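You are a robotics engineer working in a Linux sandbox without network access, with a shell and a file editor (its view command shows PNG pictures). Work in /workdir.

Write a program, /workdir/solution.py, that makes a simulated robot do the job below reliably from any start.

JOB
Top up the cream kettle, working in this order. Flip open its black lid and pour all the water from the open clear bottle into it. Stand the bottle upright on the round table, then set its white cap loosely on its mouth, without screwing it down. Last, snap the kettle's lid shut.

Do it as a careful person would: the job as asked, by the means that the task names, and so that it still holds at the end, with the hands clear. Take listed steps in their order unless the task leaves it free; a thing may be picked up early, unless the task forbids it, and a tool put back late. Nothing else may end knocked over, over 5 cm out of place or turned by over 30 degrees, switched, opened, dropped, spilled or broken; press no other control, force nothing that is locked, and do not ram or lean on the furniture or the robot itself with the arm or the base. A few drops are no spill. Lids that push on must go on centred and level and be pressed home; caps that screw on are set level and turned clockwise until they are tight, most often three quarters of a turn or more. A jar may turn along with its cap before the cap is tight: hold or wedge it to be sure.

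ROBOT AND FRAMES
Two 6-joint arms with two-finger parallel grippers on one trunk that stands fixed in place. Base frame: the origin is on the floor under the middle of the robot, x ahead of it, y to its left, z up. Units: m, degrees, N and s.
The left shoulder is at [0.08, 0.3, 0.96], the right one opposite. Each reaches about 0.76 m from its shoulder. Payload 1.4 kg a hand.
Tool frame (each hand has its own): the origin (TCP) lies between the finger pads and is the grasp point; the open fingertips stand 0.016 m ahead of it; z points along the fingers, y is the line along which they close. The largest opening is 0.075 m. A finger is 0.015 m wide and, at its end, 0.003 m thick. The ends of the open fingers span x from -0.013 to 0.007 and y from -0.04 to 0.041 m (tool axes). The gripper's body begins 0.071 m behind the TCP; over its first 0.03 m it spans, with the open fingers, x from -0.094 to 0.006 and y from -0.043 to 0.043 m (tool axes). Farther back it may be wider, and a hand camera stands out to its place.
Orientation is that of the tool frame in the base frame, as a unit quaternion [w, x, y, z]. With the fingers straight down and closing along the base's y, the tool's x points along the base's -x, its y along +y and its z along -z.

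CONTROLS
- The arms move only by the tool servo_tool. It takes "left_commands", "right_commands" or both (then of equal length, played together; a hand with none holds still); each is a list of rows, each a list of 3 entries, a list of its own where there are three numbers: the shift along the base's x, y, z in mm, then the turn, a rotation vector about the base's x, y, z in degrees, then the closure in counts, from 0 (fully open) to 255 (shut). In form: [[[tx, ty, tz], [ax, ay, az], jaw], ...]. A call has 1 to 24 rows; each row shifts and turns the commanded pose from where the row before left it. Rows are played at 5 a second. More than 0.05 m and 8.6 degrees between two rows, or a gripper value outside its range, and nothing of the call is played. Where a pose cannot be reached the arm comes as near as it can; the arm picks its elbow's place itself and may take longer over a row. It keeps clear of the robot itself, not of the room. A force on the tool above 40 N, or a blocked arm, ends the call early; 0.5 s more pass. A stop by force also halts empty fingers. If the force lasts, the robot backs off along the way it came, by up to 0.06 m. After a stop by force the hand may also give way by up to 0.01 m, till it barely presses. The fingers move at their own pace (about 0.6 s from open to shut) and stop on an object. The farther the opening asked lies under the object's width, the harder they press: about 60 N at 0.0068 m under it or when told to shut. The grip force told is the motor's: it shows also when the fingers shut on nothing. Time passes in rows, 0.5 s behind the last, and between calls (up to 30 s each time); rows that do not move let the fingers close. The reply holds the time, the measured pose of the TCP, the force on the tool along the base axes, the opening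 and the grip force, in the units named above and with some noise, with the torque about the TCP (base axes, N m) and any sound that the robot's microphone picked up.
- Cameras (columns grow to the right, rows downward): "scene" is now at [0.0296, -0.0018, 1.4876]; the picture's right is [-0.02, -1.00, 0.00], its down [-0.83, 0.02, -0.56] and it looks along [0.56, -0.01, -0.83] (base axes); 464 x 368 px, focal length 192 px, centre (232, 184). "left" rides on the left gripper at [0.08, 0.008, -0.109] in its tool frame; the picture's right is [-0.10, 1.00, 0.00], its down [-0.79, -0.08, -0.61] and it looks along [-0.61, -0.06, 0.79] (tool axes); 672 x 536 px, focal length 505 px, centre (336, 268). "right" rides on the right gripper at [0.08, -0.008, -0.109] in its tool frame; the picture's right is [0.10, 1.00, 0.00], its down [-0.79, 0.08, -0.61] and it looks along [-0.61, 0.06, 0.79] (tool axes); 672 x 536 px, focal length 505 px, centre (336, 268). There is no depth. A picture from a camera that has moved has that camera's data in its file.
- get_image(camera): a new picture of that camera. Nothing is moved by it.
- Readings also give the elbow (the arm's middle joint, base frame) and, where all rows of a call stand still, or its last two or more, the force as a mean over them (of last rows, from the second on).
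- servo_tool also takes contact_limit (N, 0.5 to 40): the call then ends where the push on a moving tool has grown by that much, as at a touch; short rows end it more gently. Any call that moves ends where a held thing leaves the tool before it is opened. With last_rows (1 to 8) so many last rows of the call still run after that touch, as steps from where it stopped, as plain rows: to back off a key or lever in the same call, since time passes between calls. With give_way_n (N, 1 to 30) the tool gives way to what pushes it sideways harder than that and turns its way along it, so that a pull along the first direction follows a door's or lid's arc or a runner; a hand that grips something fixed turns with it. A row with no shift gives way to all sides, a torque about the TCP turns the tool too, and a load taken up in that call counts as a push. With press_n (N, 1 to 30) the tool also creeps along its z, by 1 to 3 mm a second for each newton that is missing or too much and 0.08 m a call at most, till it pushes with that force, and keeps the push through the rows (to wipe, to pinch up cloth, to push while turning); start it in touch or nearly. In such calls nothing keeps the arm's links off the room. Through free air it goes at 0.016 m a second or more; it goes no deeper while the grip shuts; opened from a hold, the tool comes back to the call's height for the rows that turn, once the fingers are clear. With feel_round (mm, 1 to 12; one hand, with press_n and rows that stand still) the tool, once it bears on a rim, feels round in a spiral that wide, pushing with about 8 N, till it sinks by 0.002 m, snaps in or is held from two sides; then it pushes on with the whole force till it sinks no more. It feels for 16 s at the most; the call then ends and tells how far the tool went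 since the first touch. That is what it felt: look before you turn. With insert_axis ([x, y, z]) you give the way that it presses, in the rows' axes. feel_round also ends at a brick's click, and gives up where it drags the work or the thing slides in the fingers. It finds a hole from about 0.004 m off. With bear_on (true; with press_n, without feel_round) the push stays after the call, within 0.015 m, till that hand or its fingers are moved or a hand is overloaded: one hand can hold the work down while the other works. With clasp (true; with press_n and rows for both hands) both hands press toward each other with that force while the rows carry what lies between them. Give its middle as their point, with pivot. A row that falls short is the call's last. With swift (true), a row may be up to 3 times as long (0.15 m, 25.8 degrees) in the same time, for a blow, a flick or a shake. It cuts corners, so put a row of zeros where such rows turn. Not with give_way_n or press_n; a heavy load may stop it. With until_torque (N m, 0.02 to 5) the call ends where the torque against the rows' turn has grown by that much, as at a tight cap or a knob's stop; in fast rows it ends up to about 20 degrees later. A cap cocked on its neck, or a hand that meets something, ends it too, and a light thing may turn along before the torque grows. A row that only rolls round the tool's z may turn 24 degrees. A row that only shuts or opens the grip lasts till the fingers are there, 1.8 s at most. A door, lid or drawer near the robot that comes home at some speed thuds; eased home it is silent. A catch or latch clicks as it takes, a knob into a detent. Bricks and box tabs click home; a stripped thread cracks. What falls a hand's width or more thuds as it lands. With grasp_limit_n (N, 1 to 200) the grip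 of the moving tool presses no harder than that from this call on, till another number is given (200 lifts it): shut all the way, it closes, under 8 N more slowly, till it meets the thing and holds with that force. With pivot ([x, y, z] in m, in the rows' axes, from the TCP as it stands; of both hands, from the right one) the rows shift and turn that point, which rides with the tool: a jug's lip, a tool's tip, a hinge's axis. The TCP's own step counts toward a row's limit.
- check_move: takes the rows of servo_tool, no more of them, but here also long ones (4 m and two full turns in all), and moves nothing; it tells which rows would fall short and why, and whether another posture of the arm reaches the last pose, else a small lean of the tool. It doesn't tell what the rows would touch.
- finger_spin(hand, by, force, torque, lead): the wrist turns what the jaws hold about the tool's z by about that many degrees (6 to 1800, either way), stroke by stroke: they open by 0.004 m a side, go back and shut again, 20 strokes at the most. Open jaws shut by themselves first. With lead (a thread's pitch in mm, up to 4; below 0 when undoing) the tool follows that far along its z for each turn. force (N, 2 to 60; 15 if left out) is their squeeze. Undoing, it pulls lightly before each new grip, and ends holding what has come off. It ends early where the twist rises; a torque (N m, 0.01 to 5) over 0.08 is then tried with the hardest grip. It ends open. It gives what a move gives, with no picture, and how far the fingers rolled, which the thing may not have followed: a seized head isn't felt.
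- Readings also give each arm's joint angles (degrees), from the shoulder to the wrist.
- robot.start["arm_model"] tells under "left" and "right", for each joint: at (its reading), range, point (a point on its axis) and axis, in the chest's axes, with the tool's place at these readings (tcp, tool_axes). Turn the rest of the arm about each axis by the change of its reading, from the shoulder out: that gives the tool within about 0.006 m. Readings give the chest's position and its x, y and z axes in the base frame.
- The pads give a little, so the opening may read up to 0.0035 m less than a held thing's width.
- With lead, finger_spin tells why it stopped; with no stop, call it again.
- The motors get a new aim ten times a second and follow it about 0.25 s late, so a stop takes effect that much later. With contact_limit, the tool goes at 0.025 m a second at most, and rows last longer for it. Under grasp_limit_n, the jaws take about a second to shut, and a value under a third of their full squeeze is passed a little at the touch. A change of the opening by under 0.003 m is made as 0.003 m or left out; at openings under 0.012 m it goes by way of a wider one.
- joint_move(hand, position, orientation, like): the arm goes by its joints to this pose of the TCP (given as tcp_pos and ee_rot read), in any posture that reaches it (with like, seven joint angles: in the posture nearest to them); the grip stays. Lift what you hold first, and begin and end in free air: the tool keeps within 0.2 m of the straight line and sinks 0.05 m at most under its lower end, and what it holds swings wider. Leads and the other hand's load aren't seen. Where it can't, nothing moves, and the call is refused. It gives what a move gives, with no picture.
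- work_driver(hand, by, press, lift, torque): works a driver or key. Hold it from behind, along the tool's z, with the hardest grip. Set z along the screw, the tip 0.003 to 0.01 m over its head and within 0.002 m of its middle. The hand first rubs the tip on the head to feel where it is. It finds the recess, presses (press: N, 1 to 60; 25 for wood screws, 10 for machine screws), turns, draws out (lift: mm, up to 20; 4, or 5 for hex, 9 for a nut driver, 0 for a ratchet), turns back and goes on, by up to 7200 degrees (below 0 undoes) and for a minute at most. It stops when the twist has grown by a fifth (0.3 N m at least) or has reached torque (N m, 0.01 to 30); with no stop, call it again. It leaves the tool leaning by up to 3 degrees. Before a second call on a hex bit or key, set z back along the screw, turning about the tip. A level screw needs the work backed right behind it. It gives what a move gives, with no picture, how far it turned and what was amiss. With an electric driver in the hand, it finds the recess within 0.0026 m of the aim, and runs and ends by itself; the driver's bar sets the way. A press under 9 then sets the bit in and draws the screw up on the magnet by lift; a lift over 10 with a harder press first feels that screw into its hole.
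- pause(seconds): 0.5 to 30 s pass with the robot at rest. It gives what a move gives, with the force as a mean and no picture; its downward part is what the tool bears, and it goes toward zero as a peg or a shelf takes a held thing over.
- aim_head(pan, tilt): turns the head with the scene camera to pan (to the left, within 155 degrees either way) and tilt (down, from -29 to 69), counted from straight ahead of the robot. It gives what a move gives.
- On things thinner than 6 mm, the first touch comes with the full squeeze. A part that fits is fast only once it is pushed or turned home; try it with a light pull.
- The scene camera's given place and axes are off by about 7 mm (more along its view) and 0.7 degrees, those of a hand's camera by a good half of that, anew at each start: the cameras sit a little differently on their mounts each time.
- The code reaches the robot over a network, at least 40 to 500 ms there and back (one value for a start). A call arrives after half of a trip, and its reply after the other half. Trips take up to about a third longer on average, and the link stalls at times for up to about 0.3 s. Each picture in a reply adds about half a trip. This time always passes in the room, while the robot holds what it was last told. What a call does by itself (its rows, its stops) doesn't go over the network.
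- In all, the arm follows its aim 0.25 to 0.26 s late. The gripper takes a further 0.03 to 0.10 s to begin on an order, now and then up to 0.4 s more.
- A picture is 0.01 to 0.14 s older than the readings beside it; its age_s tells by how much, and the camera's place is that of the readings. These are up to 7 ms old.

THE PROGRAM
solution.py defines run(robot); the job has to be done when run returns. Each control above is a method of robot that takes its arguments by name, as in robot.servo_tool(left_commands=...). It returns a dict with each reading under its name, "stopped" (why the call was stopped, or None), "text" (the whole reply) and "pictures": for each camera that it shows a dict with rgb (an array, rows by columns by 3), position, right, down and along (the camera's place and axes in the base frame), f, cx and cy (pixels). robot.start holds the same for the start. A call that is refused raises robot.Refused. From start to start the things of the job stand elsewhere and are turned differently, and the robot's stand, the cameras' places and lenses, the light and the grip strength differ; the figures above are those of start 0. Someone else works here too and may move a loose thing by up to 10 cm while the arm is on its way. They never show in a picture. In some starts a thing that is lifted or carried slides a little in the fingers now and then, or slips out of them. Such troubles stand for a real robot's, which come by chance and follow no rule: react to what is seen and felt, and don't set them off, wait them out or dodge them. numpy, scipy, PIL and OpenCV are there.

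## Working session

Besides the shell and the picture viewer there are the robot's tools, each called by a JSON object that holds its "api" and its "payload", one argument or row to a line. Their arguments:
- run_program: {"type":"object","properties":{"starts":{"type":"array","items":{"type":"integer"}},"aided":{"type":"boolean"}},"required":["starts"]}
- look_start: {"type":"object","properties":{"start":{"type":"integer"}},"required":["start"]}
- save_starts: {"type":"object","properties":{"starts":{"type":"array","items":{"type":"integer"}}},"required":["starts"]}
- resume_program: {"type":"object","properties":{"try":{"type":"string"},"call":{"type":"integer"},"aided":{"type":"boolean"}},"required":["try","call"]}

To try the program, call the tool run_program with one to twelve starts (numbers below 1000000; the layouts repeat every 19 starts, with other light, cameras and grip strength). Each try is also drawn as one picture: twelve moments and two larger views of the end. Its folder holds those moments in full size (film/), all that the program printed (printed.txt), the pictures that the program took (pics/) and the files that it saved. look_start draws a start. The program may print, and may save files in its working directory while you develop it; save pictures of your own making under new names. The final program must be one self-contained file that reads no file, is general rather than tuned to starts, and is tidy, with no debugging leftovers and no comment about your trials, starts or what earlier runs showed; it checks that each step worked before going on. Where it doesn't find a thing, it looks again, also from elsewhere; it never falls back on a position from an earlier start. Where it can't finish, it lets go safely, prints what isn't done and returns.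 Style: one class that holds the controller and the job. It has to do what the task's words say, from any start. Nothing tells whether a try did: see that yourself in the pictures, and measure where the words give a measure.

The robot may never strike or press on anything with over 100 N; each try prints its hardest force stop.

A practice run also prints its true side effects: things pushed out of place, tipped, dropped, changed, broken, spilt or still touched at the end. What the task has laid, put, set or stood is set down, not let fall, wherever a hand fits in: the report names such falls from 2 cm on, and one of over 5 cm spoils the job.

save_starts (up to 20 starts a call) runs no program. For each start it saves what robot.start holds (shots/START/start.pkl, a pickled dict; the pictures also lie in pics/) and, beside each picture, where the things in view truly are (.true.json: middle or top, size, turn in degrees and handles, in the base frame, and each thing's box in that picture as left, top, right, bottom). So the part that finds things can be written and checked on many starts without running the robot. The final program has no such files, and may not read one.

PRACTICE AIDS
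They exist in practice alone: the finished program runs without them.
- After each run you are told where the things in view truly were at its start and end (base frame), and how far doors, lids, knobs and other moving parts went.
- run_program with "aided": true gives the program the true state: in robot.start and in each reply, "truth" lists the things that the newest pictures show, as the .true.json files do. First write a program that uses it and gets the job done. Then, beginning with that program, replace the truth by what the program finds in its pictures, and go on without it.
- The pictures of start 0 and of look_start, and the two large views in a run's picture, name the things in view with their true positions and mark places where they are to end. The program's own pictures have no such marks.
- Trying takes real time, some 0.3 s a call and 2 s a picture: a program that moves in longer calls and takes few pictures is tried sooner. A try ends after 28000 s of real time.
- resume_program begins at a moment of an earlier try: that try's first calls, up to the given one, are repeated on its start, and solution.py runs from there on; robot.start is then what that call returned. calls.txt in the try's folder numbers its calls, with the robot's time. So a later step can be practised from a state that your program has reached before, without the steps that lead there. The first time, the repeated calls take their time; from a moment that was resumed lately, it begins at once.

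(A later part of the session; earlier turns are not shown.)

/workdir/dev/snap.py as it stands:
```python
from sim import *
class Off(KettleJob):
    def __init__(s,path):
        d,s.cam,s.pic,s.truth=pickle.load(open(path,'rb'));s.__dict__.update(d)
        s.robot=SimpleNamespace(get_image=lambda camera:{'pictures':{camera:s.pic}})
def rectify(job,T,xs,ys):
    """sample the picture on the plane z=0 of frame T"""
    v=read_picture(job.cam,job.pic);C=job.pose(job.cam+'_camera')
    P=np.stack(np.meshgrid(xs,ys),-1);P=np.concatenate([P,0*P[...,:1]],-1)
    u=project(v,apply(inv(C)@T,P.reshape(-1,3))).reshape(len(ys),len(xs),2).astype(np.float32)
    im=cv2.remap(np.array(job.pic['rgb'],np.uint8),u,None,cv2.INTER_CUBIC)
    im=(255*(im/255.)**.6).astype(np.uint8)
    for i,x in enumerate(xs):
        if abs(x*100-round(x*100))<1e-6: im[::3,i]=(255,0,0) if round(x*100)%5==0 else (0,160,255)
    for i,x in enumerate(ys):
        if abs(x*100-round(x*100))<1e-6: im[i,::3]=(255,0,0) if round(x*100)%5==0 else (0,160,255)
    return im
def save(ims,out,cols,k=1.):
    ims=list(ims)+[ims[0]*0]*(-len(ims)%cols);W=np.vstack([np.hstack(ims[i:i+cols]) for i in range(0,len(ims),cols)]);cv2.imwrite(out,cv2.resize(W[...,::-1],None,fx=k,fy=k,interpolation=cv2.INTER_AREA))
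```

```bash
cd /workdir && cat src/b_est.py
```

```text
class Failure(Exception):
    """A step of the job that cannot be done."""


BLOCKS = ["scene", "table", "kettle", "lid", "bottle", "cap"] + [
    hand + part for hand in SIDE for part in ("_joints", "_slack", "_mount")]
SLOT = {name: slice(6 * i, 6 * i + 6) for i, name in enumerate(BLOCKS)}
SIZE = 6 * len(BLOCKS)
SLACK = (2.0, 2.0, 2.0, 0.3, 0.3, 0.3)
FAINT = ("table", "bottle", "cap")
FOUND = {"table": 0.4, "kettle": 0.55, "bottle": 0.5, "cap": 0.42}


def variances(spread):
    """The covariance of a pose with these standard deviations in mm and degrees."""
    return np.diag(np.r_[np.array(spread[:3]) / 1000, np.radians(spread[3:])] ** 2)


def parts(name):
    return [name, "lid"] if name == "kettle" else [name] if name else []


class KettleJob:
    def __init__(self, robot):
        self.robot = robot
        self.note(robot.start)
        self.command = dict(self.read)
        self.jaw = {hand: 0 for hand in SIDE}
        self.holder = {"bottle": None, "cap": None}
        self.known = []
        self.mean = {name: np.zeros(6) if name.endswith("_joints") else np.eye(4) for name in BLOCKS}
        self.cov = np.zeros((SIZE, SIZE))
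        self.doubt("scene", (4, 4, 7, 0.5, 0.5, 0.5))
        self.given = {"scene": read_picture("scene", robot.start["pictures"]["scene"]).pose}
        for hand in SIDE:
            self.given[hand] = inv(self.read[hand]) @ read_picture(hand, robot.start["pictures"][hand]).pose
            self.doubt(hand + "_slack", SLACK)
            self.doubt(hand + "_mount", (2.5, 2.5, 5, 0.25, 0.25, 0.25))
            self.cov[SLOT[hand + "_joints"], SLOT[hand + "_joints"]] = np.diag(
                np.radians([0.9, 1.4, 1.7, 2.8, 2.2, 3.8]) ** 2)

    # ------------------------------------------------------------ the model of the scene

    def note(self, reply):
        self.state = reply
        self.read = {hand: frame(reply[hand + "_tcp_pos"],
                                 Rotation.from_quat(np.roll(reply[hand + "_ee_rot"], -1)).as_matrix()) for hand in SIDE}

    def joints(self, hand):
        pan, shoulder, _, elbow, pitch, yaw, roll = self.state[hand + "_joint angles"]
        return np.array([-SIDE[hand] * pan, shoulder, elbow, pitch, SIDE[hand] * (yaw - 90), -SIDE[hand] * roll])

    def true_joints(self, hand):
        return self.joints(hand) + np.degrees(self.mean[hand + "_joints"])

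    def shifted(self, change):
        return {name: value + change[SLOT[name]] if name.endswith("_joints") else value @ twist(change[SLOT[name]])
                for name, value in self.mean.items()}

    def frames(self, change=None):
        """The estimated poses of the tools, cameras and things, after a change of the estimate."""
        mean = self.mean if change is None else self.shifted(change)
        poses = {"scene_camera": self.given["scene"] @ mean["scene"], "table": mean["table"], "kettle": mean["kettle"]}
        poses["lid"] = poses["knob"] = mean["kettle"] @ frame(HINGE) @ mean["lid"] @ frame(-HINGE)
        for hand in SIDE:
            read, true = forward(hand, self.joints(hand) + np.degrees([np.zeros(6), mean[hand + "_joints"]]))
            poses[hand] = true @ inv(read) @ self.read[hand] @ mean[hand + "_slack"]
            poses[hand + "_camera"] = poses[hand] @ self.given[hand] @ mean[hand + "_mount"]
        for name, hand in self.holder.items():
            poses[name] = poses[hand] @ mean[name] if hand else mean[name]
        return poses

    def pose(self, name):
        return self.frames()[name]

    def lid_angle(self):
        return np.degrees(untwist(self.mean["lid"])[4])

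    def doubt(self, name, spread):
        self.cov[SLOT[name], SLOT[name]] += variances(spread)

    def put(self, name, pose, spread):
        """Start a thing's estimate afresh."""
        self.mean[name] = pose
        self.cov[SLOT[name], :] = self.cov[:, SLOT[name]] = 0
        self.doubt(name, spread)
        if name not in self.known:
            self.known.append(name)

    def stand(self, name, pose, spread):
        """Start afresh with a thing that stands upright on the table."""
        upright = frame([*pose[:2, 3], TABLE_TOP]) @ turn(Z, bearing(pose[:2, 0]))
        self.put(name, upright, (spread, spread, 0, 0, 0, spread if name == "kettle" else 0))

    def loosen(self, hand, kept):
        """Keep only a share of what is known about the arm's play, which changes as it moves."""
        slot = SLOT[hand + "_slack"]
        self.mean[hand + "_slack"] = twist(kept * untwist(self.mean[hand + "_slack"]))
        self.cov[slot, :] *= kept
        self.cov[:, slot] *= kept
        self.cov[slot, slot] += (1 - kept ** 2) * variances(SLACK)

    # ------------------------------------------------------------ matching the model with a picture

    def cover(self, view):
        """Mark the pixels that the robot itself fills."""
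        poses, covered = self.frames(), np.zeros(view.free.shape, np.uint8)
        to_camera = inv(poses[view.camera + "_camera"])
        if view.camera == "scene":
            for hand in SIDE:
                centres, radii = arm_balls(hand, self.true_joints(hand), hand_balls(self.state[hand + "_width"]))
                centres = apply(to_camera, centres)
                for pixel, size in zip(project(view, centres), view.f * radii / np.maximum(centres[:, 2], 0.05)):
                    cv2.circle(covered, tuple(np.clip(pixel, -9999, 9999).astype(int).tolist()), int(size + 2), 1, -1)
        else:
            half = self.state[view.camera + "_width"] / 2
            finger = np.vstack([FINGER, [(0.006, 0.03, -0.055), (0.006, 0.03, -0.07), (0.006, 0, -0.07)]])
            body = grid((-0.09, 0.006), (-0.06, 0.06), (-0.064, -0.09)).T
            for corners in (finger + half * Y, (finger + half * Y) * [1, -1, 1], body):
                pixels = project(view, apply(to_camera @ poses[view.camera], corners))
                cv2.fillConvexPoly(covered, cv2.convexHull(pixels.astype(np.int32)), 1)
            covered = cv2.dilate(covered, np.ones((13, 13), np.uint8))
        view.free = covered == 0

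    def hidden(self, view, poses, points, blockers):
        """Which points the things, or the arm opposite the camera, hide from it."""
        eye, hidden = poses[view.camera + "_camera"][:3, 3], np.zeros(len(points), bool)
        length, sight = norm(eye - points, axis=1), unit(eye - points)
        for name in blockers:
            middle, size = EXTENT[name]
            nearest = ((apply(poses[name], middle) - points) * sight).sum(1)
            first, last = np.clip(nearest - size, 0.002, length), np.clip(nearest + size, 0.002, length)
            steps = first[:, None] + (last - first)[:, None] * np.linspace(0, 1, 24) ** 1.3
            rays = apply(inv(poses[name]), points[:, None] + sight[:, None] * steps[..., None])
            hidden |= (distance_to(name, rays) < -0.0003).any(1)
        if view.camera in SIDE:
            hand = OTHER[view.camera]
            centres, radii = arm_balls(hand, self.true_joints(hand), hand_balls(self.state[hand + "_width"]))
            offsets = centres - points[:, None]
            nearest = np.clip((offsets * sight[:, None]).sum(-1), 0, length[:, None])
            hidden |= (norm(offsets - nearest[..., None] * sight[:, None], axis=-1) < radii + 0.002).any(1)
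        return hidden

    def marks(self, view, poses, names, blockers=None, clipped=True):
        """The outline points of the named things that the camera should see."""
        if blockers is None:
            blockers = [name for name in self.known if name in ("kettle", "lid", "cap")]
        camera, pieces = poses[view.camera + "_camera"], []
        for name in names:
            to_camera = inv(camera) @ poses[name]
            for (points, normals, valid), dark in outlines(name, inv(to_camera)[:3, 3]):
                seen = apply(to_camera, points)
                pixels = project(view, seen)
                valid = valid & (seen[:, 2] > 0.03)
                if clipped:
                    valid &= (pixels > 3).all(1) & (pixels < np.array(view.free.shape[::-1]) - 4).all(1)
                    if name not in SIDE:
                        valid[valid] = view.free[tuple(pixels[valid].astype(int).T[::-1])]
                kept = np.flatnonzero(valid)
                kept = kept[np.unique(pixels[kept] // (4 * view.grain) @ [1, 10000], return_index=True)[1]]
                pieces.append((np.full(len(kept), name), apply(poses[name], points[kept]),
                              normals[kept] @ poses[name][:3, :3].T, pixels[kept], np.full(len(kept), dark)))
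        owners, points, normals, pixels, dark = (np.concatenate(part) for part in zip(*pieces))
        shown = np.isin(owners, list(SIDE)) | ~self.hidden(view, poses, points + 0.001 * normals, blockers)
        return SimpleNamespace(names=owners[shown], points=points[shown], across=normals[shown], pixels=pixels[shown],
                               normals=unit((normals[shown] @ camera[:3, :3])[:, :2]), dark=dark[shown])

    def sensitivities(self, view, names):
        """How each thing moves in the camera's frame (shift and turn) with each estimated value."""
        def seen(change):
            poses = self.frames(change)
            return inv(poses[view.camera + "_camera"]) @ np.array([poses[name] for name in names])

        rates, back = np.zeros((len(names), 6, SIZE)), inv(seen(None))
        for i in np.flatnonzero(np.diag(self.cov) > 0):
            rates[..., i] = untwist(seen(np.eye(SIZE)[i] * 1e-5) @ back) / 1e-5
        return dict(zip(names, rates))

    @staticmethod
    def pixel_rates(view, poses, marks, rates):
        points = apply(inv(poses[view.camera + "_camera"]), marks.points)
        rates = np.array([rates[name] for name in marks.names])
        motion = rates[:, :3] + np.cross(rates[:, 3:], points[..., None], axis=1)
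        return (motion[:, :2] - (points[:, :2] / points[:, 2:])[..., None] * motion[:, 2:]) * (
            view.f / points[:, 2, None, None])

    def rough_fit(self, view, names, rates):
        """The change of the estimate, drawn from its doubt, under which the outlines agree best."""
        poses = self.frames()
        marks = self.marks(view, poses, names)
        if len(marks.names) < 10:
            return np.zeros(SIZE)
        values, vectors = np.linalg.eigh(self.cov)
        root = vectors * np.sqrt(np.maximum(values, 0))
        moves = self.pixel_rates(view, poses, marks, rates) @ root
        _, sizes, modes = np.linalg.svd((moves * marks.normals[..., None]).sum(1), full_matrices=False)
        sizes = sizes / np.sqrt(len(moves)) / view.grain
        modes, sizes = modes[sizes > 0.4][:12], sizes[sizes > 0.4][:12]
        if not len(modes):
            return np.zeros(SIZE)
        moves, random = (moves @ modes.T).astype(np.float32), np.random.default_rng(0)
        tries = random.normal(size=(int(np.clip(300 * sizes[0], 500, 6000)), len(modes))) * 1.3
        tries[0] = 0
        for blur, keep in ((5, 60), (4, 40), (3, 30), (2.5, 20), (2, 10), (1.5, 1)):
            field = edge_field(view, blur * view.grain, masked=names[0] not in SIDE)
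            pixels = marks.pixels + np.einsum("pik,tk->tpi", moves, tries.astype(np.float32), optimize=True)
            score = agreement(field, pixels, marks.normals, marks.dark).mean(1) * blur - 0.004 * (tries ** 2).sum(1)
            best = tries[np.argsort(-score)[:keep]]
            tries = np.repeat(best, 900 // keep, 0)
            tries = np.vstack([best, tries + random.normal(size=tries.shape) * np.minimum(0.5 * blur / sizes, 0.6)])
        return root @ modes.T @ best[0]

    def fit(self, view, names, rough=True):
        """Fit the estimate to a picture, without keeping the result yet."""
        rates = self.sensitivities(view, names)
        change = self.rough_fit(view, names, rates) if rough else np.zeros(SIZE)
        information = np.zeros((SIZE, SIZE))
        for reach in np.array([7, 5, 4, 3, 3]) * (1 + view.grain) / 2:
            poses = self.frames(change)
            marks = self.marks(view, poses, names)
            if not len(marks.names):
                break
            offsets, strengths = nearest_edges(view, marks, reach)
            slopes = (self.pixel_rates(view, poses, marks, rates) * marks.normals[..., None]).sum(1)
            weights = strengths / (1 + (offsets / (0.35 * reach)) ** 2) ** 2
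            for name in names:
                own = marks.names == name
                weights[own] *= min(1, 40 / max(own.sum(), 1))
            information = slopes.T @ (slopes * weights[:, None])
            change = self.cov @ np.linalg.solve(np.eye(SIZE) + information @ self.cov,
                                                slopes.T @ (weights * (offsets + slopes @ change)))
        marks = self.marks(view, self.frames(change), names)
        counts = {name: int((marks.names == name).sum()) for name in names}
        scores = dict.fromkeys(names, 0.0)
        if len(marks.names):
            agree = agreement(edge_field(view, 0.7 * view.grain, False), marks.pixels[None], marks.normals, marks.dark)[0]
            scores = {name: agree[marks.names == name].sum() / max(counts[name], 1) for name in names}
        return SimpleNamespace(change=change, information=information, counts=counts, scores=scores)

    def keep(self, fitted):
        self.mean = self.shifted(fitted.change)
        cov = self.cov @ inv(np.eye(SIZE) + fitted.information @ self.cov)
        self.cov = (cov + cov.T) / 2

    def scan(self, view, name, around, radius, count=3):
        """The likeliest places for a thing that stands within the radius of a point."""
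        poses, step = self.frames(), 0.004 if name in ("bottle", "cap") else 0.007
        camera = poses[view.camera + "_camera"]
        places = grid(*[np.arange(-radius, radius, step)] * 2, [0]).T
        places = places[norm(places, axis=1) < radius] + [*around[:2], TABLE_TOP]
        if name != "table":
            places = places[norm(places - poses["table"][:3, 3], axis=1) < TABLE_RADIUS]
        for other, size in (("kettle", KETTLE_FOOT), ("bottle", BOTTLE_RADIUS)):
            if other in self.known and other != name and not self.holder.get(other) and name != "kettle":
                places = places[norm(places - poses[other][:3, 3], axis=1) > size + 0.02]
        middles = apply(inv(camera), places + (EXTENT[name][0][2] if name in EXTENT else 0) * Z)
        places = places[(middles[:, 2] > 0.08) & (np.abs(project(view, middles) / view.centre - 1) < 1.1).all(1)]
        if not len(places):
            return []
        stands = frame(places) @ turn(Z, bearing(camera[:3, 3] - places))
        typical = stands[norm(places - places.mean(0), axis=1).argmin()]
        names = parts(name)
        field, found = edge_field(view, 2.2 * view.grain + 0.2), []
        for yaw in range(0, 360, 15) if name == "kettle" else [0]:
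            poses[name] = typical @ turn(Z, yaw)
            if name == "kettle":
                poses["lid"] = poses[name] @ lid_turn(self.lid_angle())
            marks = self.marks(view, poses, names, [n for n in names if n in ("kettle", "lid", "cap")], False)
            some = slice(None, None, len(marks.dark) // 120 + 1)
            moved = (inv(camera) @ stands @ inv(typical)).astype(np.float32)
            normals = unit((marks.across[some] @ np.swapaxes(moved[:, :3, :3], 1, 2))[..., :2])
            pixels = project(view, apply(moved, marks.points[some]))
            found.append((agreement(field, pixels, normals, marks.dark[some]).mean(1), np.full(len(places), yaw)))
        scores, yaws = (np.concatenate(part) for part in zip(*found))
        places, best = np.tile(np.arange(len(places)), len(found)), []
        while len(best) < count and scores.max() > 0:
            i = scores.argmax()
            best.append(stands[places[i]] @ turn(Z, yaws[i]))
            near = norm(stands[places, :3, 3] - best[-1][:3, 3], axis=1) < 0.025
            scores[near & (np.abs((yaws - yaws[i] + 180) % 360 - 180) < 40)] = 0
        return best

    def search(self, view, name, around, radius):
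        """Scan a picture for a thing and fit each likely place; the best comes first."""
        before, results = (dict(self.mean), self.cov.copy(), list(self.known)), []
        names = parts(name)
        for place in self.scan(view, name, around, radius):
            self.cov[:] = 0
            self.stand(name, place, 6)
            self.known += [n for n in names if n not in self.known]
            fitted = self.fit(view, names, rough=False)
            count = sum(fitted.counts.values())
            score = sum(fitted.scores[n] * fitted.counts[n] for n in names) / max(count, 40)
            results.append((score, self.frames(fitted.change)[name]))
            self.mean, self.cov, self.known = dict(before[0]), before[1].copy(), list(before[2])
        return sorted(results, key=lambda result: -result[0])

    def match(self, view, names):
        """Update the estimate from those of the named things that the picture bears out."""
        for _ in range(3):
            if not names:
                break
            fitted = self.fit(view, names)
            shown = [name for name in names if fitted.counts[name]]
            names = [name for name in shown if fitted.scores[name] > (0.35 if name in FAINT else 0.45)]
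            if names and sum(fitted.counts[name] for name in shown if name not in names) < 8:
                self.keep(fitted)
                return {name: fitted.scores[name] for name in names if fitted.counts[name] >= 12}
        return {}

    def picture(self, camera):
        view = read_picture(camera, self.robot.get_image(camera=camera)["pictures"][camera])
        if camera in SIDE:
            self.read[camera] = view.pose @ inv(self.given[camera])
        self.cover(view)
        return view

    def follow_up(self, view, name, radius):
        """Search round a standing thing's place, and start afresh if it has been moved."""
        here = self.mean[name]
        results = self.search(view, name, here[:3, 3], radius)
        moved = [apart(here, place)[0] > 0.01 or name == "kettle" and apart(here, place)[1] > 8 for _, place in results]
        staying = max([score + 0.08 for (score, _), far in zip(results, moved) if not far], default=0)
        if results and moved[0] and results[0][0] > max(FOUND[name], staying):
            self.stand(name, results[0][1], 8)
            return True
        return False

    def look(self, camera, target=None, radius=0.13):
        """Take a picture and update the estimate; gives the scores of the things that it shows."""
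        view = self.picture(camera)
        seen = self.match(view, [name for name in self.known if name not in parts(target)])
        for name in self.standing():
            if name != target and name not in seen and len(self.marks(view, self.frames(), [name]).names) > 25 \
                    and camera != "scene" and self.follow_up(view, name, radius):
                seen.update(self.match(view, parts(name)))
        if target in self.standing():
            self.follow_up(view, target, radius)
        return {**seen, **self.match(view, parts(target))}

    def standing(self):
        return [name for name in self.known if name in FOUND and name != "table" and not self.holder.get(name)]
```

```bash
cd /workdir && cat src/c_move.py src/d_job.py
```

```text
    # ------------------------------------------------------------ planning and moving

    def solve(self, hand, poses):
        """The true joint angles for true tool poses, and the room that they leave."""
        q, room = inverse(hand, poses @ inv(self.mean[hand + "_slack"]))
        read = q - np.degrees(self.mean[hand + "_joints"])
        return q, np.minimum(room, np.minimum(read - LOWEST, HIGHEST - read).min(-1))

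    def held(self, hand):
        return next((name for name, holder in self.holder.items() if holder == hand), None)

    def balls(self, hand, opening=None, fingertips=True):
        """The balls that fill a hand and what it holds, in its tool frame."""
        balls, name = hand_balls(self.state[hand + "_width"] if opening is None else opening, fingertips), self.held(hand)
        return np.vstack([balls, carried(name, self.mean[name])]) if name else balls

    def clearance(self, hand, q, balls, ignore=(), moved=None):
        """How near an arm comes to anything, for each of its postures."""
        poses, other = {**self.frames(), **(moved or {})}, OTHER[hand]
        centres, radii = arm_balls(hand, q, balls)
        x, y, z = np.moveaxis(centres, -1, 0)
        gaps = [poses["table"][0, 3] + WALL - x, np.maximum.reduce([x - STAND[0], np.abs(y) - STAND[1], z - STAND[2]])]
        gaps += [distance_to(name, apply(inv(poses[name]), centres)) for name in self.known + ["knob"] * ("lid" in self.known)
                 if name not in ignore and not self.holder.get(name)]
        return np.minimum((np.minimum.reduce(gaps) - radii).min(-1), gaps_between(
            (centres, radii), arm_balls(other, self.true_joints(other), self.balls(other))) - 0.008)

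    def play(self, hand, commands, **options):
        """Play poses, given as the arm reads them, as rows; False if the call was stopped."""
        for first in range(0, len(commands), 24):
            poses = np.concatenate([[self.command[hand]], commands[first:first + 24]])
            turns = np.degrees(untwist(poses[1:] @ inv(poses[:-1]))[:, 3:])
            rows = [[shift.tolist(), spin.tolist(), self.jaw[hand]]
                    for shift, spin in zip(1000 * np.diff(poses[:, :3, 3], axis=0), turns)]
            before = self.read[hand]
            self.note(self.robot.servo_tool(**{hand + "_commands": rows}, **options))
            distance, angle = apart(before, self.read[hand])
            self.loosen(hand, np.exp(-distance / 0.15 - angle / 40))
            self.command[hand] = self.read[hand] if self.state["stopped"] else poses[-1]
            if self.state["stopped"]:
                return False
        return True

    def posture(self, hand):
        """The true joint angles that the arm has been told to take."""
        return inverse(hand, self.command[hand])[0] + np.degrees(self.mean[hand + "_joints"])

    def follow(self, hand, path, step=0.035, degrees=7.0, **options):
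        """Move through true joint angles, starting and ending gently."""
        path = np.vstack([self.posture(hand), path]) - np.degrees(self.mean[hand + "_joints"])
        poses = forward(hand, path)
        distance, angle = apart(poses[:-1], poses[1:])
        effort = np.r_[0, np.cumsum(np.maximum(distance / step, angle / degrees) + 1e-6)]
        count = int(effort[-1] + 3)
        speeds = np.minimum(np.minimum(np.arange(count), np.arange(count)[::-1]) / 3 + 1 / 3, 1)
        marks = effort[-1] * np.cumsum(speeds) / speeds.sum()
        return self.play(hand, forward(hand, np.array([np.interp(marks, effort, joint) for joint in path.T]).T), **options)

    def sweep(self, hand, poses, step=0.01, degrees=4.0, **options):
        """Move the tool straight from one true pose to the next."""
        poses = [forward(hand, self.posture(hand)) @ self.mean[hand + "_slack"], *poses]
        path, room = self.solve(hand, np.concatenate([between(a, b) for a, b in zip(poses, poses[1:])]))
        if room.min() < min(0, room[0] - 1):
            raise Failure("a move is out of reach")
        return self.follow(hand, path, step, degrees, **options)

    def settle(self, hand, goal, within=0.002, tries=3):
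        """Make up for the sag and friction of the joints until the tool is at a true pose."""
        for _ in range(tries):
            here = self.pose(hand)
            distance, angle = apart(here, goal)
            if distance < within and angle < 1:
                break
            self.command[hand] = self.read[hand]
            steps = between(self.read[hand], self.read[hand] @ inv(here) @ goal, 0.005, 2)
            self.play(hand, np.concatenate([steps, steps[-1:]]))

    def grip(self, hand, opening, force=200):
        self.jaw[hand] = int(round(255 * (1 - opening / OPENING)))
        self.play(hand, [self.command[hand]] * 2, grasp_limit_n=force)
        return self.state[hand + "_width"]

    def stretch(self, hand, a, b, upright):
        """Postures from a to b, and the room that they leave."""
        if upright:
            return self.solve(hand, between(*forward(hand, [a, b]) @ self.mean[hand + "_slack"], 0.015, 5))
        count = int(np.abs(b - a).max() / 2.5) + 2
        return a + (b - a) * np.linspace(0, 1, count)[1:, None], np.full(count - 1, 99.0)

    def route(self, hand, goal):
        """A clear path to the joint angles; what the hand holds stays upright."""
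        start, balls, upright = self.posture(hand), self.balls(hand), self.held(hand) is not None
        gaps = self.clearance(hand, np.array([start, goal]), balls)
        ends, random = forward(hand, [start, goal]), np.random.default_rng(0)

        def clear(a, b, wanted):
            path, room = self.stretch(hand, a, b, upright)
            if room.min() < 1:
                return None
            distance, angle = apart(forward(hand, path)[:, None], ends)
            needed = np.minimum((gaps - 0.004 + 0.15 * distance + 0.0003 * angle).min(-1), wanted)
            return path if (self.clearance(hand, path, balls) > needed).all() else None

        for wanted in (0.04, 0.025, 0.015):
            path = clear(start, goal, wanted)
            if path is not None:
                return path
            share, size = random.uniform(size=(2, 1500))
            vias = between(*ends, 0.005, 2)
            vias = vias[(share * len(vias)).astype(int)]
            shifts = (random.normal(size=(1500, 3)) * 0.12 + [-0.03, 0, 0.1]) * size[:, None]
            if not upright:
                vias = vias @ turn(Y, random.normal(size=1500) * 30 * size)
            vias = frame(vias[:, :3, 3] + shifts, (turn(Z, random.normal(size=1500) * 30 * size) @ vias)[:, :3, :3])
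            vias, room = self.solve(hand, vias)
            vias = vias[room > 5][:400]
            vias = vias[self.clearance(hand, vias, balls) > wanted]
            vias = vias[np.argsort(norm(vias - start, axis=1) + norm(goal - vias, axis=1))]
            firsts, lasts = [], []
            for via in vias[np.unique(np.geomspace(1, len(vias), 40).astype(int)) - 1] if len(vias) else []:
                first, last = clear(start, via, wanted), clear(via, goal, wanted)
                if first is not None and last is not None:
                    return np.vstack([first, last])
                firsts += [first] * (first is not None)
                lasts += [(via, last)] * (last is not None)
            for first, (via, last) in product(firsts[:6], lasts[:6]):
                middle = clear(first[-1], via, wanted)
                if middle is not None:
                    return np.vstack([first, middle, last])
        raise Failure(f"the {hand} hand has no clear way")

    def travel(self, hand, goal):
        path = self.route(hand, self.solve(hand, goal)[0])
        if not self.follow(hand, path, *((0.022, 5) if self.held(hand) else (0.04, 7.5))):
            raise Failure(f"the {hand} hand was stopped on its way")

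    def park(self, hand):
        self.travel(hand, forward(hand, [15 * SIDE[hand], -5, 85, 70, 0, 0]))

    def viewpoints(self, hand, point, distance, name=None):
        """Clear tool poses from which the hand's camera sees a point, the handiest first."""
        yaw, pitch, away, row = grid(range(-60, 61, 12), range(35, 90, 8), (1, 1.25, 1.6), (130, 190))
        tools = tool_pose(np.zeros(3), bearing(point - arm_base(hand)) + yaw, pitch)
        cameras = tools @ self.given[hand] @ self.mean[hand + "_mount"]
        sight = unit(cameras[:, :3, 2] + cameras[:, :3, 1] * (row[:, None] - 268) / 505)
        eyes = point - sight * distance * away[:, None]
        tools[:, :3, 3] = eyes - cameras[:, :3, 3]
        q, room = self.solve(hand, tools)
        cost = (np.abs(q - self.posture(hand)).max(1) / 200 + np.abs(pitch - 67) / 60 + 2 * (away - 1)
                + np.maximum(0.23 - eyes[:, 0], 0) * 30)
        usable = np.flatnonzero(room > 8)
        usable = usable[self.clearance(hand, q[usable], self.balls(hand)) > 0.04]
        rays = point - sight[usable, None] * distance * np.linspace(0.1, 1, 15)[:, None]
        for other in self.standing():
            if other != name:
                cost[usable] += 2 * (distance_to(other, apply(inv(self.pose(other)), rays)) < 0.03).any(1)
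        return tools[usable[np.argsort(cost[usable])]]

    def inspect(self, hand, name, height, distance):
        """Look at a thing with a hand's camera, from other places if it doesn't show."""
        for attempt in range(3):
            places = self.viewpoints(hand, apply(self.pose(name), height * Z), distance * (1 + 0.25 * attempt), name)
            if len(places):
                self.travel(hand, places[min(8 * attempt, len(places) - 1)])
                if name in self.look(hand, name):
                    return
        raise Failure(f"the {name} is not to be seen")

    def approach(self, hand, name, grasp, steps):
        """Close in on a pose in a thing's frame, looking from each of the distances on the way."""
        planned = self.pose(name)
        for back in steps:
            goal = self.pose(name) @ grasp @ frame(-back * Z)
            if back == steps[0]:
                self.travel(hand, goal)
            else:
                self.sweep(hand, [goal], 0.012)
                self.settle(hand, goal, 0.003, 1)
            self.look(hand, name)
            distance, angle = apart(planned, self.pose(name))
            if distance > 0.015 or angle > 10:
                raise Failure(f"the {name} has been moved")
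        goal = self.pose(name) @ grasp
        if not self.sweep(hand, [goal], 0.008):
            raise Failure(f"the way to the {name} is blocked")
        self.settle(hand, goal)

    # ------------------------------------------------------------ finding the things

    def survey(self):
        for hand in SIDE:
            view = read_picture(hand, self.robot.start["pictures"][hand])
            self.match(view, [hand])
        for hand in SIDE:
            self.sweep(hand, [tool_pose(self.pose(hand)[:3, 3] + [-0.03, 0.04 * SIDE[hand], 0.1], 0, 80)], 0.04, 7)
            self.follow(hand, self.stretch(hand, self.posture(hand), np.array([15 * SIDE[hand], -5, 85, 70, 0, 0]), False)[0])
        view = self.picture("scene")
        for name in ("table", "kettle", "bottle", "cap"):
            results = self.search(view, name, (0.6, 0) if name == "table" else self.mean["table"][:3, 3], 0.3)
            self.stand(name, results[0][1], 15)
            if name == "kettle":
                self.put("lid", np.eye(4), [0] * 6)
        self.match(view, self.known)

    # ------------------------------------------------------------ the lid

    def ranked(self, hand, poses, base, merit, gap):
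        """Plans (poses in a base frame, postures, merit) for those ways that the arm can go, the best first."""
        q, room = self.solve(hand, poses)
        usable = np.flatnonzero(room.min(1) > 3)
        if not len(usable):
            return []
        gaps = gap(q[usable])
        merit = merit[usable] + np.minimum(room[usable].min(1) / 15, 1) + 2 * np.minimum(gaps, 1)
        return [SimpleNamespace(hand=hand, poses=inv(base) @ poses[usable[i]], q=q[usable[i]], merit=merit[i], row=usable[i])
                for i in np.argsort(-merit) if gaps[i] > 0.3]

    def knob_plans(self, hand, last, pivots):
        """Ways to pinch the knob and turn with the lid up to an angle."""
        kettle = self.pose("kettle")
        knob, share = apply(kettle, KNOB), np.linspace(0, 1, int(last / 12) + 2)
        yaw, pitch, pivot = grid(range(-72, 73, 6), range(8, 60, 6), pivots)
        lids = kettle @ lid_turn(last * share)
        pinches = tool_pose(knob, bearing(knob - arm_base(hand)) + yaw[:, None],
                            np.maximum(pitch[:, None] + pivot[:, None] * share, 6)) @ frame((0.001, 0, -0.007))
        poses = lids @ inv(kettle) @ pinches
        away = frame(0.015 * lids[-1, :3, 2]) @ poses[:, -1:] @ frame(-0.06 * Z)
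        poses = np.concatenate([poses[:, :1] @ frame(-0.06 * Z), poses, away], 1)
        lids, balls = lids[[0, *range(len(share)), -1]], hand_balls(0.05)
        return self.ranked(
            hand, poses, kettle, -np.abs(pitch - 26) / 100 - np.abs(pivot) / 60 - np.abs(yaw) / 500,
            lambda q: self.clearance(hand, q, balls[balls[:, 2] < -0.03], ["knob"], {"lid": lids}).min(1) / 0.015)

    def push_plans(self, hand, angles, points, backs, clear):
        """Ways to keep the shut fingertips at points that ride with the lid; the first poses touch nothing."""
        kettle, balls = self.pose("kettle"), hand_balls(0)
        yaw, pitch, roll, which = grid(range(-60, 61, 10), (5, 15, 25, 40), range(-90, 91, 45), range(len(points)))
        lids = kettle @ lid_turn(np.array(angles))
        tips = (lids @ frame(points[which.astype(int)]))[..., :3, 3]
        poses = tool_pose(tips, bearing(kettle[:3, 3] - arm_base(hand)) + yaw[:, None], pitch[:, None], roll[:, None])
        moved = {"lid": lids, "knob": lids}

        def gap(q):
            return np.minimum.reduce([self.clearance(hand, q, balls, ["lid", "knob"]).min(1) / 0.012,
                                      self.clearance(hand, q, balls[balls[:, 2] < -0.045], (), moved).min(1) / 0.012,
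                                      self.clearance(hand, q, balls, (), moved)[:, :clear].min(1) / 0.007])

        return self.ranked(hand, poses @ frame(-(0.016 + np.array(backs))[:, None] * Z), kettle,
                           -np.abs(roll) / 900 - np.abs(yaw) / 500 - np.abs(points[which.astype(int), 0, 1]) * 5, gap)

    def plan_opening(self):
        """One hand turns the lid all the way if it can; else it lifts the lid for the other to push."""
        alone = [plan for hand in SIDE for plan in self.knob_plans(hand, LID_OPEN + 8, (0, 15, 30, 45, 60))[:1]]
        options = [(plan.merit + 0.3, plan, None) for plan in alone]
        for hand, lift in product(SIDE, (35, 45)) if all(option[0] < 2.8 for option in options) else ():
            points = np.array([[(-0.015, y, LID_PLUG - under) for under in (0.015, 0.015, 0.009, 0.005, 0.003, 0.009)]
                               for y in (0, -0.02, 0.02)])
            pushes = self.push_plans(OTHER[hand], (lift, lift, 57, 70, LID_OPEN + 6, LID_OPEN), points,
                                     (0.06, 0, 0, 0, 0, 0.06), 2)[:100]
            for plan in self.knob_plans(hand, lift, (0,))[:30] if pushes else ():
                balls = arm_balls(OTHER[hand], np.array([push.q[:2] for push in pushes]), hand_balls(0))
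                gaps = np.minimum(*[gaps_between(balls, arm_balls(hand, q, hand_balls(0.05))).min(1) for q in plan.q[-2:]])
                options += [(plan.merit + push.merit + 2 * min(gap / 0.03, 1) - 5, plan, push)
                            for push, gap in zip(pushes, gaps) if gap > 0.012]
        if not options:
            raise Failure("the lid is out of reach")
        return max(options, key=lambda option: option[0])[1:]

    def check_lid(self, hand, wanted):
        """Look whether the lid is open or shut, and keep the angle that fits the picture."""
        self.put("lid", turn(Y, wanted), [0] * 6)
        self.doubt("kettle", (4, 4, 0, 0, 0, 2))
        self.known.remove("lid")
        try:
            self.known.append("lid")
            self.inspect(hand, "kettle", 0.19, 0.33)
        finally:
            pass

    def open_lid(self):
        plan, push = self.plan_opening()
        hand = plan.hand
        for user in (plan, push):
            if user:
                self.inspect(user.hand, "kettle", 0.12, 0.34)
                if user is plan and push:
                    self.park(hand)
        if push:
            self.park(push.hand)
        plan, push = self.plan_opening()
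        self.approach(hand, "kettle", plan.poses[1], (0.07, 0.03))
        kettle = self.pose("kettle")
        if not 0.017 < self.grip(hand, 0, 20) < 0.028:
            raise Failure("the knob is not between the fingers")
        self.sweep(hand, kettle @ plan.poses[2:-1])
        self.put("lid", turn(Y, min(LID_OPEN, apart(plan.poses[1], plan.poses[-2])[1])), [0] * 6)
        if push:
            self.settle(hand, kettle @ plan.poses[-2], 0.003, 2)
            self.grip(push.hand, 0)
            self.travel(push.hand, kettle @ push.poses[0])
            self.settle(push.hand, kettle @ push.poses[0], 0.003, 1)
            self.sweep(push.hand, kettle @ push.poses[1:2])
            self.settle(push.hand, kettle @ push.poses[1], 0.003, 1)
        self.grip(hand, 0.05)
        self.sweep(hand, kettle @ plan.poses[-1:], 0.015)
        if push:
            self.park(hand)
            self.sweep(push.hand, kettle @ push.poses[2:-1], 0.008)
            self.sweep(push.hand, kettle @ push.poses[-1:], 0.015)
        self.put("lid", turn(Y, LID_OPEN), [0] * 6)
        for user in (plan, push):
            if user:
                self.grip(user.hand, OPENING)
        return (push or plan).hand

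    def shut_lid(self):
        top = LID_DOME[-1, 1]
        points = np.array([[(x, y, top + above) for above in (0.025, 0.004, 0.002, 0.004, 0.05)]
                           for x, y in ((-0.025, -0.025), (-0.025, 0.025), (-0.012, -0.04), (-0.012, 0.04))])
        plans = [plan for hand in SIDE
                 for plan in self.push_plans(hand, (LID_OPEN, LID_OPEN, 68, 52, 52), points, (0, 0, 0, 0, 0.03), 1)[:1]]
        if not plans:
            raise Failure("the open lid is out of reach")
        plan = max(plans, key=lambda plan: plan.merit)
        hand = plan.hand
        self.inspect(hand, "kettle", 0.17, 0.33)
        kettle = self.pose("kettle")
        self.grip(hand, 0)
        self.travel(hand, kettle @ plan.poses[0])
        self.settle(hand, kettle @ plan.poses[0], 0.003, 1)
        self.sweep(hand, kettle @ plan.poses[1:], 0.008)
        self.put("lid", np.eye(4), [0] * 6)
        return hand
```

```bash
cd /workdir && cat dev/hooks.py dev/build.py dev/sim.py dev/snap.py dev/x4.py dev/p3.py
```

```text
# ======== dev hooks
import pickle, time, os
np.set_printoptions(precision=3, suppress=True, linewidth=160)
def truth_of(tr):
    T={t['name']:t for t in tr};o={}
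    if 'second bistro table top' in T: o['table']=frame(T['second bistro table top']['top'])
    if 'kettle lid' in T and 'kettle' in T:
        l=T['kettle lid'];o['kettle']=frame(l['pivot'][:2]+[.72])@turn(Z,T['kettle']['yaw'])@frame(-HINGE*X)
    for k,n in (('bottle','berry squeeze bottle'),('cap','berry squeeze bottle cap')):
        if n in T:o[k]=frame(T[n]['centre'][:2]+[T[n]['foot_top_z'][0]])
    return o
class Spy:
    def __init__(s,robot): s.robot=robot;s.start=robot.start;s.Refused=robot.Refused;s.n=0;s.truth={};s.pic=None;s.take(robot.start);s.log=open('trace.txt','w')
    def take(s,r):
        for t in r.get('truth') or []: s.truth[t['name']]=t
    def __getattr__(s,k):
        def f(**kw):
            r=getattr(s.robot,k)(**kw);s.n+=1;s.take(r)
            if k=='get_image': s.pic=r['pictures'][kw['camera']];s.say(f"#{s.n} pic {kw['camera']}")
            else:
                h='left' if 'left_commands' in kw or kw.get('hand')=='left' else 'right';rows=kw.get(h+'_commands',[])
                extra=[l for l in r['text'].split('\n') if not any(w in l for w in ('_tcp_pos','_ee_rot','_ft_','_width','_grip_force','_joint','_elbow','chest','head pan','clock','joints allow','truth','mean force'))]
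                s.say(f"#{s.n} t{r['clock']:.1f} {k} {h} n{len(rows)} p{np.array(r[h+'_tcp_pos'])} F{np.array(r[h+'_ft_force'])} T{np.array(r[h+'_ft_torque'])} w{r[h+'_width']} g{r[h+'_grip_force']} {r['stopped'] or ''} {r.get('heard','')} {' / '.join(extra)[:300]}")
            return r
        return f
    def say(s,*a): print(*a,file=s.log,flush=True)
class Dev(KettleJob):
    def __init__(s,robot,resume=None):
        if resume: s.robot=Spy(robot);s.restore('/workdir/runs/'+resume+'.pkl')
        else: super().__init__(Spy(robot))
    def say(s,*a): s.robot.say(*a)
    def dump(s): return pickle.loads(pickle.dumps({k:v for k,v in s.__dict__.items() if k not in('robot','snaps')}))
    def mark(s,tag):
        d=s.dump();d['n']=s.robot.n;d['truth']=s.robot.truth;pickle.dump(d,open(f'state_{tag}.pkl','wb'));s.say('==',tag,'after call',s.robot.n)
    def restore(s,path):
        d=pickle.load(open(path,'rb'));s.robot.n=d.pop('n');s.robot.truth.update(d.pop('truth',{}));s.__dict__.update(d)
    def picture(s,camera):
        v=super().picture(camera);s.view=None;s.snap=None
        pickle.dump((s.dump(),camera,s.robot.pic,list(s.robot.truth.values())),open(f'snap_{s.robot.n:03d}.pkl','wb'))
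        s.robot.view=v;return v
    def draw(s):
        v=s.robot.view;m=s.marks(v,s.frames(),s.known);k=2 if v.camera=='scene' else 1
        im=cv2.resize(np.array(s.robot.pic['rgb'],np.uint8),None,fx=k,fy=k,interpolation=cv2.INTER_CUBIC)
        for u,d in zip(m.pixels,m.dark): cv2.circle(im,tuple(int(round((x+.5)*k-.5)) for x in u),1,(255,0,0) if d else (0,0,255),-1)
        cv2.imwrite(f'ov_{s.robot.n:03d}_{v.camera}.jpg',im[...,::-1])
    def look(s,camera,*a,**k):
        b=s.frames();r=super().look(camera,*a,**k);P=s.frames();tr=truth_of(s.robot.truth.values())
        s.say('   look',camera,a,' '.join(f'{n}:{x:.2f}' for n,x in r.items()),'| jump',*[f'{n} {apart(b[n],P[n])[0]*1000:.1f}/{apart(b[n],P[n])[1]:.1f}' for n in [camera]*(camera in SIDE)+s.known if apart(b[n],P[n])[0]>.001],'| err',*[f'{n}{((P[n][:3,3]-tr[n][:3,3])*1000).round()}' for n in s.known if n in tr and n!='table'],f'lid {s.lid_angle():.1f}',s.robot.truth.get('kettle lid',{}).get('now',''))
        s.draw();return r
    def off(s,hand,goal,tag=''):
        s.say('   off',tag,untwist(inv(goal)@s.pose(hand))*[1000,1000,1000,57.3,57.3,57.3],'base',(s.pose(hand)[:3,3]-goal[:3,3])*1000)
    def plan_opening(s):
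        t=time.time();r=super().plan_opening();s.say('   plan',[(p.hand,round(p.merit,2),p.q[1].round(),p.q[-2].round()) for p in r if p],'%.1fs'%(time.time()-t));return r
    def settle(s,hand,goal,*a,**k):
        s.off(hand,goal,'before');super().settle(hand,goal,*a,**k);s.off(hand,goal,'after')
    def fix(s):
        tr=truth_of(s.robot.truth.values())
        for n in ('bottle','cap'):
            if n in tr and norm(s.mean[n][:3,3]-tr[n][:3,3])>.03: s.say('FIX',n);s.stand(n,tr[n],10)
import sys,glob
src=''.join(open(f).read() for f in sorted(glob.glob('/workdir/src/[a-d]_*.py')))
if len(sys.argv)>1: src+=open('/workdir/dev/hooks.py').read()+open(sys.argv[1]).read()
else: src+='\n\ndef run(robot):\n    KettleJob(robot).run()\n'
open('/workdir/solution.py','w').write(src);compile(src,'solution.py','exec')
import sys,glob,json,pickle,time
exec(''.join(open(f).read() for f in sorted(glob.glob('/workdir/src/[a-d]_*.py')))+open('/workdir/dev/hooks.py').read())
def layout(s):
    return truth_of(json.load(open(f'/workdir/shots/{s}/pics/000_scene.true.json'))['things'])
ST=pickle.load(open('/workdir/shots/0/start.pkl','rb'))
def place(job,h,q):
    P=forward(h,q);job.read[h]=job.command[h]=P;s=SIDE[h]
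    job.state=dict(job.state);job.state[h+'_joint angles']=[-s*q[0],q[1],0,q[2],q[3],90+s*q[4],-s*q[5]]
def make(tr,cls=None):
    job=(cls or KettleJob)(SimpleNamespace(start=ST))
    for n in ('table','kettle','bottle','cap'):
        if n in tr: job.stand(n,tr[n],1)
    job.put('lid',np.eye(4),[0]*6)
    for h in SIDE: place(job,h,np.array([15*SIDE[h],-5,85,70,0,0.]))
    return job
from sim import *
class Off(KettleJob):
        d,s.cam,s.pic,s.truth=pickle.load(open(path,'rb'));s.__dict__.update(d)
        s.robot=SimpleNamespace(get_image=lambda camera:{'pictures':{camera:s.pic}})
def rectify(job,T,xs,ys):
    """sample the picture on the plane z=0 of frame T"""
    v=read_picture(job.cam,job.pic);C=job.pose(job.cam+'_camera')
    P=np.stack(np.meshgrid(xs,ys),-1);P=np.concatenate([P,0*P[...,:1]],-1)
    u=project(v,apply(inv(C)@T,P.reshape(-1,3))).reshape(len(ys),len(xs),2).astype(np.float32)
    im=cv2.remap(np.array(job.pic['rgb'],np.uint8),u,None,cv2.INTER_CUBIC)
    im=(255*(im/255.)**.6).astype(np.uint8)
    for i,x in enumerate(xs):
        if abs(x*100-round(x*100))<1e-6: im[::3,i]=(255,0,0) if round(x*100)%5==0 else (0,160,255)
    for i,x in enumerate(ys):
        if abs(x*100-round(x*100))<1e-6: im[i,::3]=(255,0,0) if round(x*100)%5==0 else (0,160,255)
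    return im
def save(ims,out,cols,k=1.):
    ims=list(ims)+[ims[0]*0]*(-len(ims)%cols);W=np.vstack([np.hstack(ims[i:i+cols]) for i in range(0,len(ims),cols)]);cv2.imwrite(out,cv2.resize(W[...,::-1],None,fx=k,fy=k,interpolation=cv2.INTER_AREA))

def run(robot):
    j=Dev(robot);j.survey();j.fix()
    h=j.open_lid();j.doubt('lid',[0,0,0,0,3,0]);j.inspect(h,'kettle',.19,.33);j.park(h);j.look('scene');j.mark('open')
    if j.robot.truth['kettle lid']['now']>60:
        h=j.shut_lid();j.grip(h,OPENING);j.inspect(h,'kettle',.19,.33)
from sim import *
top = LID_DOME[-1, 1]
points = np.array([[(x, y, top + above) for above in (0.025, 0.004, 0.002, 0.004, 0.05)] for x, y in ((-0.025, -0.025), (-0.025, 0.025), (-0.012, -0.04), (-0.012, 0.04))])
for s in range(19):
    tr=layout(s);job=make(tr);t=time.time();r=job.plan_opening();o=[(p.hand,round(p.merit,2)) for p in r if p];t1=time.time()
    job.put('lid',turn(Y,82),[0]*6)
    print(s,round(bearing(tr['kettle'][:2,0])),o,'%.1fs'%(t1-t),[(p.hand,round(p.merit,2)) for h in SIDE for p in job.push_plans(h,(82,82,68,52,52),points,(0,0,0,0,.03),1)[:1]],'%.1fs'%(time.time()-t1))
```

View /workdir/start0/pics/000_scene.png

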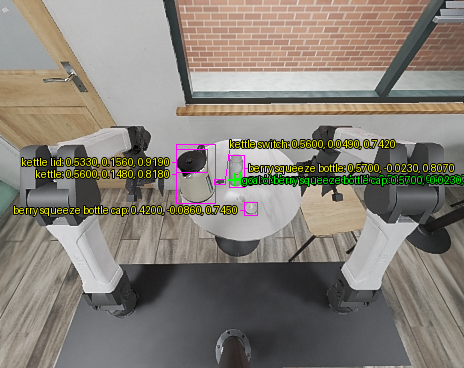

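```bash
cd /workdir && ls runs/010_start5 runs/010_start5/pics runs/010_start5/film && cat runs/010_start5/trace.txt | cut -c1-260; cat runs/010_start5/printed.txt | head
```

```text
runs/010_start5:
calls.txt
film
film.png
ov_007_left.jpg
ov_009_left.jpg
ov_012_left.jpg
ov_024_left.jpg
ov_026_scene.jpg
ov_028_left.jpg
ov_035_left.jpg
pics
printed.txt
snap_005.pkl
snap_007.pkl
snap_009.pkl
snap_012.pkl
snap_024.pkl
snap_026.pkl
snap_028.pkl
snap_035.pkl
solution.py
state_open.pkl
trace.txt

runs/010_start5/film:
00_0s.png
01_6s.png
02_7s.png
03_15s.png
04_21s.png
05_28s.png
06_39s.png
07_46s.png
08_47s.png
09_53s.png
10_60s.png
11_64s.png

runs/010_start5/pics:
000_left.json
000_left.png
000_right.json
000_right.png
000_scene.json
000_scene.png
006_scene.json
006_scene.png
008_left.json
008_left.png
011_left.json
011_left.png
014_left.json
014_left.png
030_left.json
030_left.png
033_scene.json
033_scene.png
035_left.json
035_left.png
044_left.json
044_left.png
#1 t2.1 servo_tool left n5 p[0.367 0.339 0.98 ] F[-1.4 -0.8 -3.1] T[ 0.02 -0.06  0.04] w0.0751 g0.1   
#2 t3.9 servo_tool left n6 p[0.361 0.38  1.09 ] F[-0.4 -0.1 -3.8] T[ 0.03 -0.08 -0.02] w0.0751 g0.1   
#3 t5.5 servo_tool right n5 p[ 0.368 -0.339  0.979] F[ 2.7 -0.7 -0.7] T[-0.03  0.02  0.01] w0.0751 g0.1   
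#4 t7.3 servo_tool right n6 p[ 0.361 -0.38   1.09 ] F[ 2.5 -0.7  1.8] T[0.04 0.03 0.08] w0.0751 g0.0   
#5 pic scene
FIX cap
   plan [('left', np.float64(2.99), array([-23.,  15., 118., -17.,   7.,  -4.]), array([  8.,  33., 116., -55., -52., -88.]))] 0.1s
#6 t12.0 servo_tool left n9 p[0.417 0.214 0.986] F[-0.5  0.7  0.6] T[0.06 0.05 0.09] w0.0751 g0.0   
#7 pic left
   look left ('kettle',) table:0.63 bottle:0.84 kettle:0.69 lid:0.69 | jump left 5.8/2.4 table 3.3/0.0 kettle 3.7/0.7 lid 3.7/0.7 bottle 2.9/0.0 | err kettle[-4.  1.  0.] bottle[-7.  2.  0.] cap[-0. -0.  0.] lid 0.0 -0.0
   plan [('left', np.float64(3.0), array([-21.,  16., 117., -17.,  -0.,   0.]), array([  8.,  37., 115., -66., -53., -92.]))] 0.1s
#8 t15.5 servo_tool left n8 p[0.48  0.14  0.974] F[ 4.7 -0.4  0.9] T[ 0.1   0.08 -0.06] w0.0751 g0.1   
#9 pic left
   look left ('kettle',) lid:0.55 | jump left 3.1/0.4 | err kettle[-5.  0.  0.] bottle[-7.  2.  0.] cap[0. 0. 0.] lid 0.0 -0.0
#10 t17.7 servo_tool left n6 p[0.51  0.128 0.958] F[-5.   2.  -0.3] T[ 0.    0.06 -0.01] w0.0751 g0.0   
   off before [ 4.196  0.576 -2.916  0.44   0.549 -0.199] base [-3.972  2.109 -2.494]
#11 t18.9 servo_tool left n3 p[0.516 0.126 0.963] F[-2.9  2.3 -0.2] T[-0.06  0.05 -0.02] w0.0751 g0.0   
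   off after [-3.592  0.213  0.846 -0.238 -0.138  0.026] base [ 2.261 -0.622  2.858]
#12 pic left
   look left ('kettle',) lid:0.62 | jump | err kettle[-5.  0.  0.] bottle[-7.  2.  0.] cap[0. 0. 0.] lid 0.0 -0.0
#13 t21.1 servo_tool left n6 p[0.54  0.117 0.949] F[-4.1  1.3  0. ] T[-0.03  0.09  0.  ] w0.0751 g0.1   
   off before [-2.006  0.038 -0.357 -0.339  0.198  0.128] base [ 0.536 -0.161  1.96 ]
#14 t22.1 servo_tool left n2 p[0.542 0.116 0.951] F[-1.1  1.   2. ] T[ 0.05  0.07 -0.01] w0.0751 g0.1   
#15 t23.1 servo_tool left n2 p[0.541 0.116 0.948] F[-0.2 -0.8  1.7] T[0.09 0.06 0.02] w0.0751 g0.0   
#16 t24.1 servo_tool left n2 p[0.54  0.116 0.948] F[0.5 0.  1. ] T[-0.04 -0.01  0.01] w0.0751 g0.0   
   off after [-1.618 -0.585  0.863  0.06  -0.43   0.069] base [ 1.184 -1.071  1.076]
#17 t28.5 servo_tool left n2 p[0.541 0.118 0.948] F[ 0.4 -1.9  2.1] T[0.08 0.14 0.1 ] w0.0231 g16.6   
#18 t33.9 servo_tool left n24 p[0.564 0.209 0.997] F[-4.2 -2.9  2.1] T[ 0.08 -0.12  0.06] w0.0231 g16.4   
#19 t34.7 servo_tool left n1 p[0.564 0.209 0.997] F[-3.4 -2.5  2.1] T[ 0.02 -0.12  0.02] w0.0228 g16.1   
#20 t35.9 servo_tool left n2 p[0.565 0.214 0.995] F[-3.4 -1.   2.4] T[ 0.07 -0.1   0.01] w0.05 g0.1   
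#21 t37.9 servo_tool left n7 p[0.529 0.27  0.983] F[ 3.7  0.5 -1.2] T[0.01 0.03 0.01] w0.05 g0.0   
#22 t39.1 servo_tool left n2 p[0.529 0.27  0.983] F[ 2.7  0.1 -2.4] T[ 0.    0.05 -0.01] w0.0748 g0.1   
#23 t43.0 servo_tool left n16 p[0.42  0.175 1.039] F[ 1.8 -1.2  0.2] T[-0.05 -0.08  0.08] w0.0748 g0.0   
#24 pic left
   look left ('kettle',) table:0.40 bottle:0.72 kettle:0.79 | jump | err kettle[-5.  0.  0.] bottle[-7.  2.  0.] cap[-0. -0.  0.] lid 82.0 82.0
#25 t46.4 servo_tool left n8 p[0.366 0.379 1.092] F[ 3.3 -1.2  0. ] T[ 0.08 -0.08  0.03] w0.0748 g0.0   
#26 pic scene
   look scene () table:0.85 kettle:0.76 lid:0.48 bottle:0.65 cap:0.38 | jump cap 2.7/0.0 | err kettle[-5.  0.  0.] bottle[-7.  2.  0.] cap[-3.  0.  0.] lid 82.2 82.0
== open after call 26
#27 t50.1 servo_tool left n9 p[0.426 0.206 1.023] F[-4.7  1.9 -3. ] T[0.03 0.   0.04] w0.0748 g0.0   
#28 pic left
   look left ('kettle',) table:0.42 bottle:0.71 kettle:0.77 | jump left 1.4/0.1 | err kettle[-5.  0.  0.] bottle[-7.  2.  0.] cap[-3.  0.  0.] lid 82.2 82.0
#29 t52.8 servo_tool left n2 p[0.428 0.204 1.023] F[-1.5  0.7 -1.2] T[0.07 0.   0.03] w0.0 g43.4   
#30 t54.9 servo_tool left n7 p[0.536 0.219 1.015] F[-4.7  0.8 -1.2] T[0.06 0.08 0.03] w0.0 g42.7   
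   off before [ 7.616 -0.37   2.397 -0.224  1.153  0.05 ] base [-3.009  0.665 -7.375]
#31 t56.1 servo_tool left n3 p[0.54  0.218 1.021] F[-3.7  0.5 -2.3] T[ 0.08 -0.01  0.02] w0.0 g42.9   
   off after [ 0.368 -0.316  1.508  0.053 -0.082  0.001] base [ 0.762 -0.603 -1.251]
#32 t60.5 servo_tool left n19 p[0.513 0.195 1.05 ] F[ 0.2 -0.7 -2.6] T[-0.01 -0.02  0.03] w0.0 g43.5  click heard: click
#33 t61.9 servo_tool left n2 p[0.512 0.196 1.053] F[-1.3 -0.1 -2. ] T[-0.03 -0.06  0.05] w0.0751 g0.0   
#34 t63.8 servo_tool left n6 p[0.418 0.174 1.049] F[-7.   3.2 -4.8] T[-0.05 -0.08 -0.05] w0.0751 g0.0   
#35 pic left
   look left ('kettle',) table:0.35 bottle:0.72 kettle:0.76 lid:0.54 | jump | err kettle[-5. -0.  0.] bottle[-7.  1.  0.] cap[-3.  0.  0.] lid 0.0 -0.0
```

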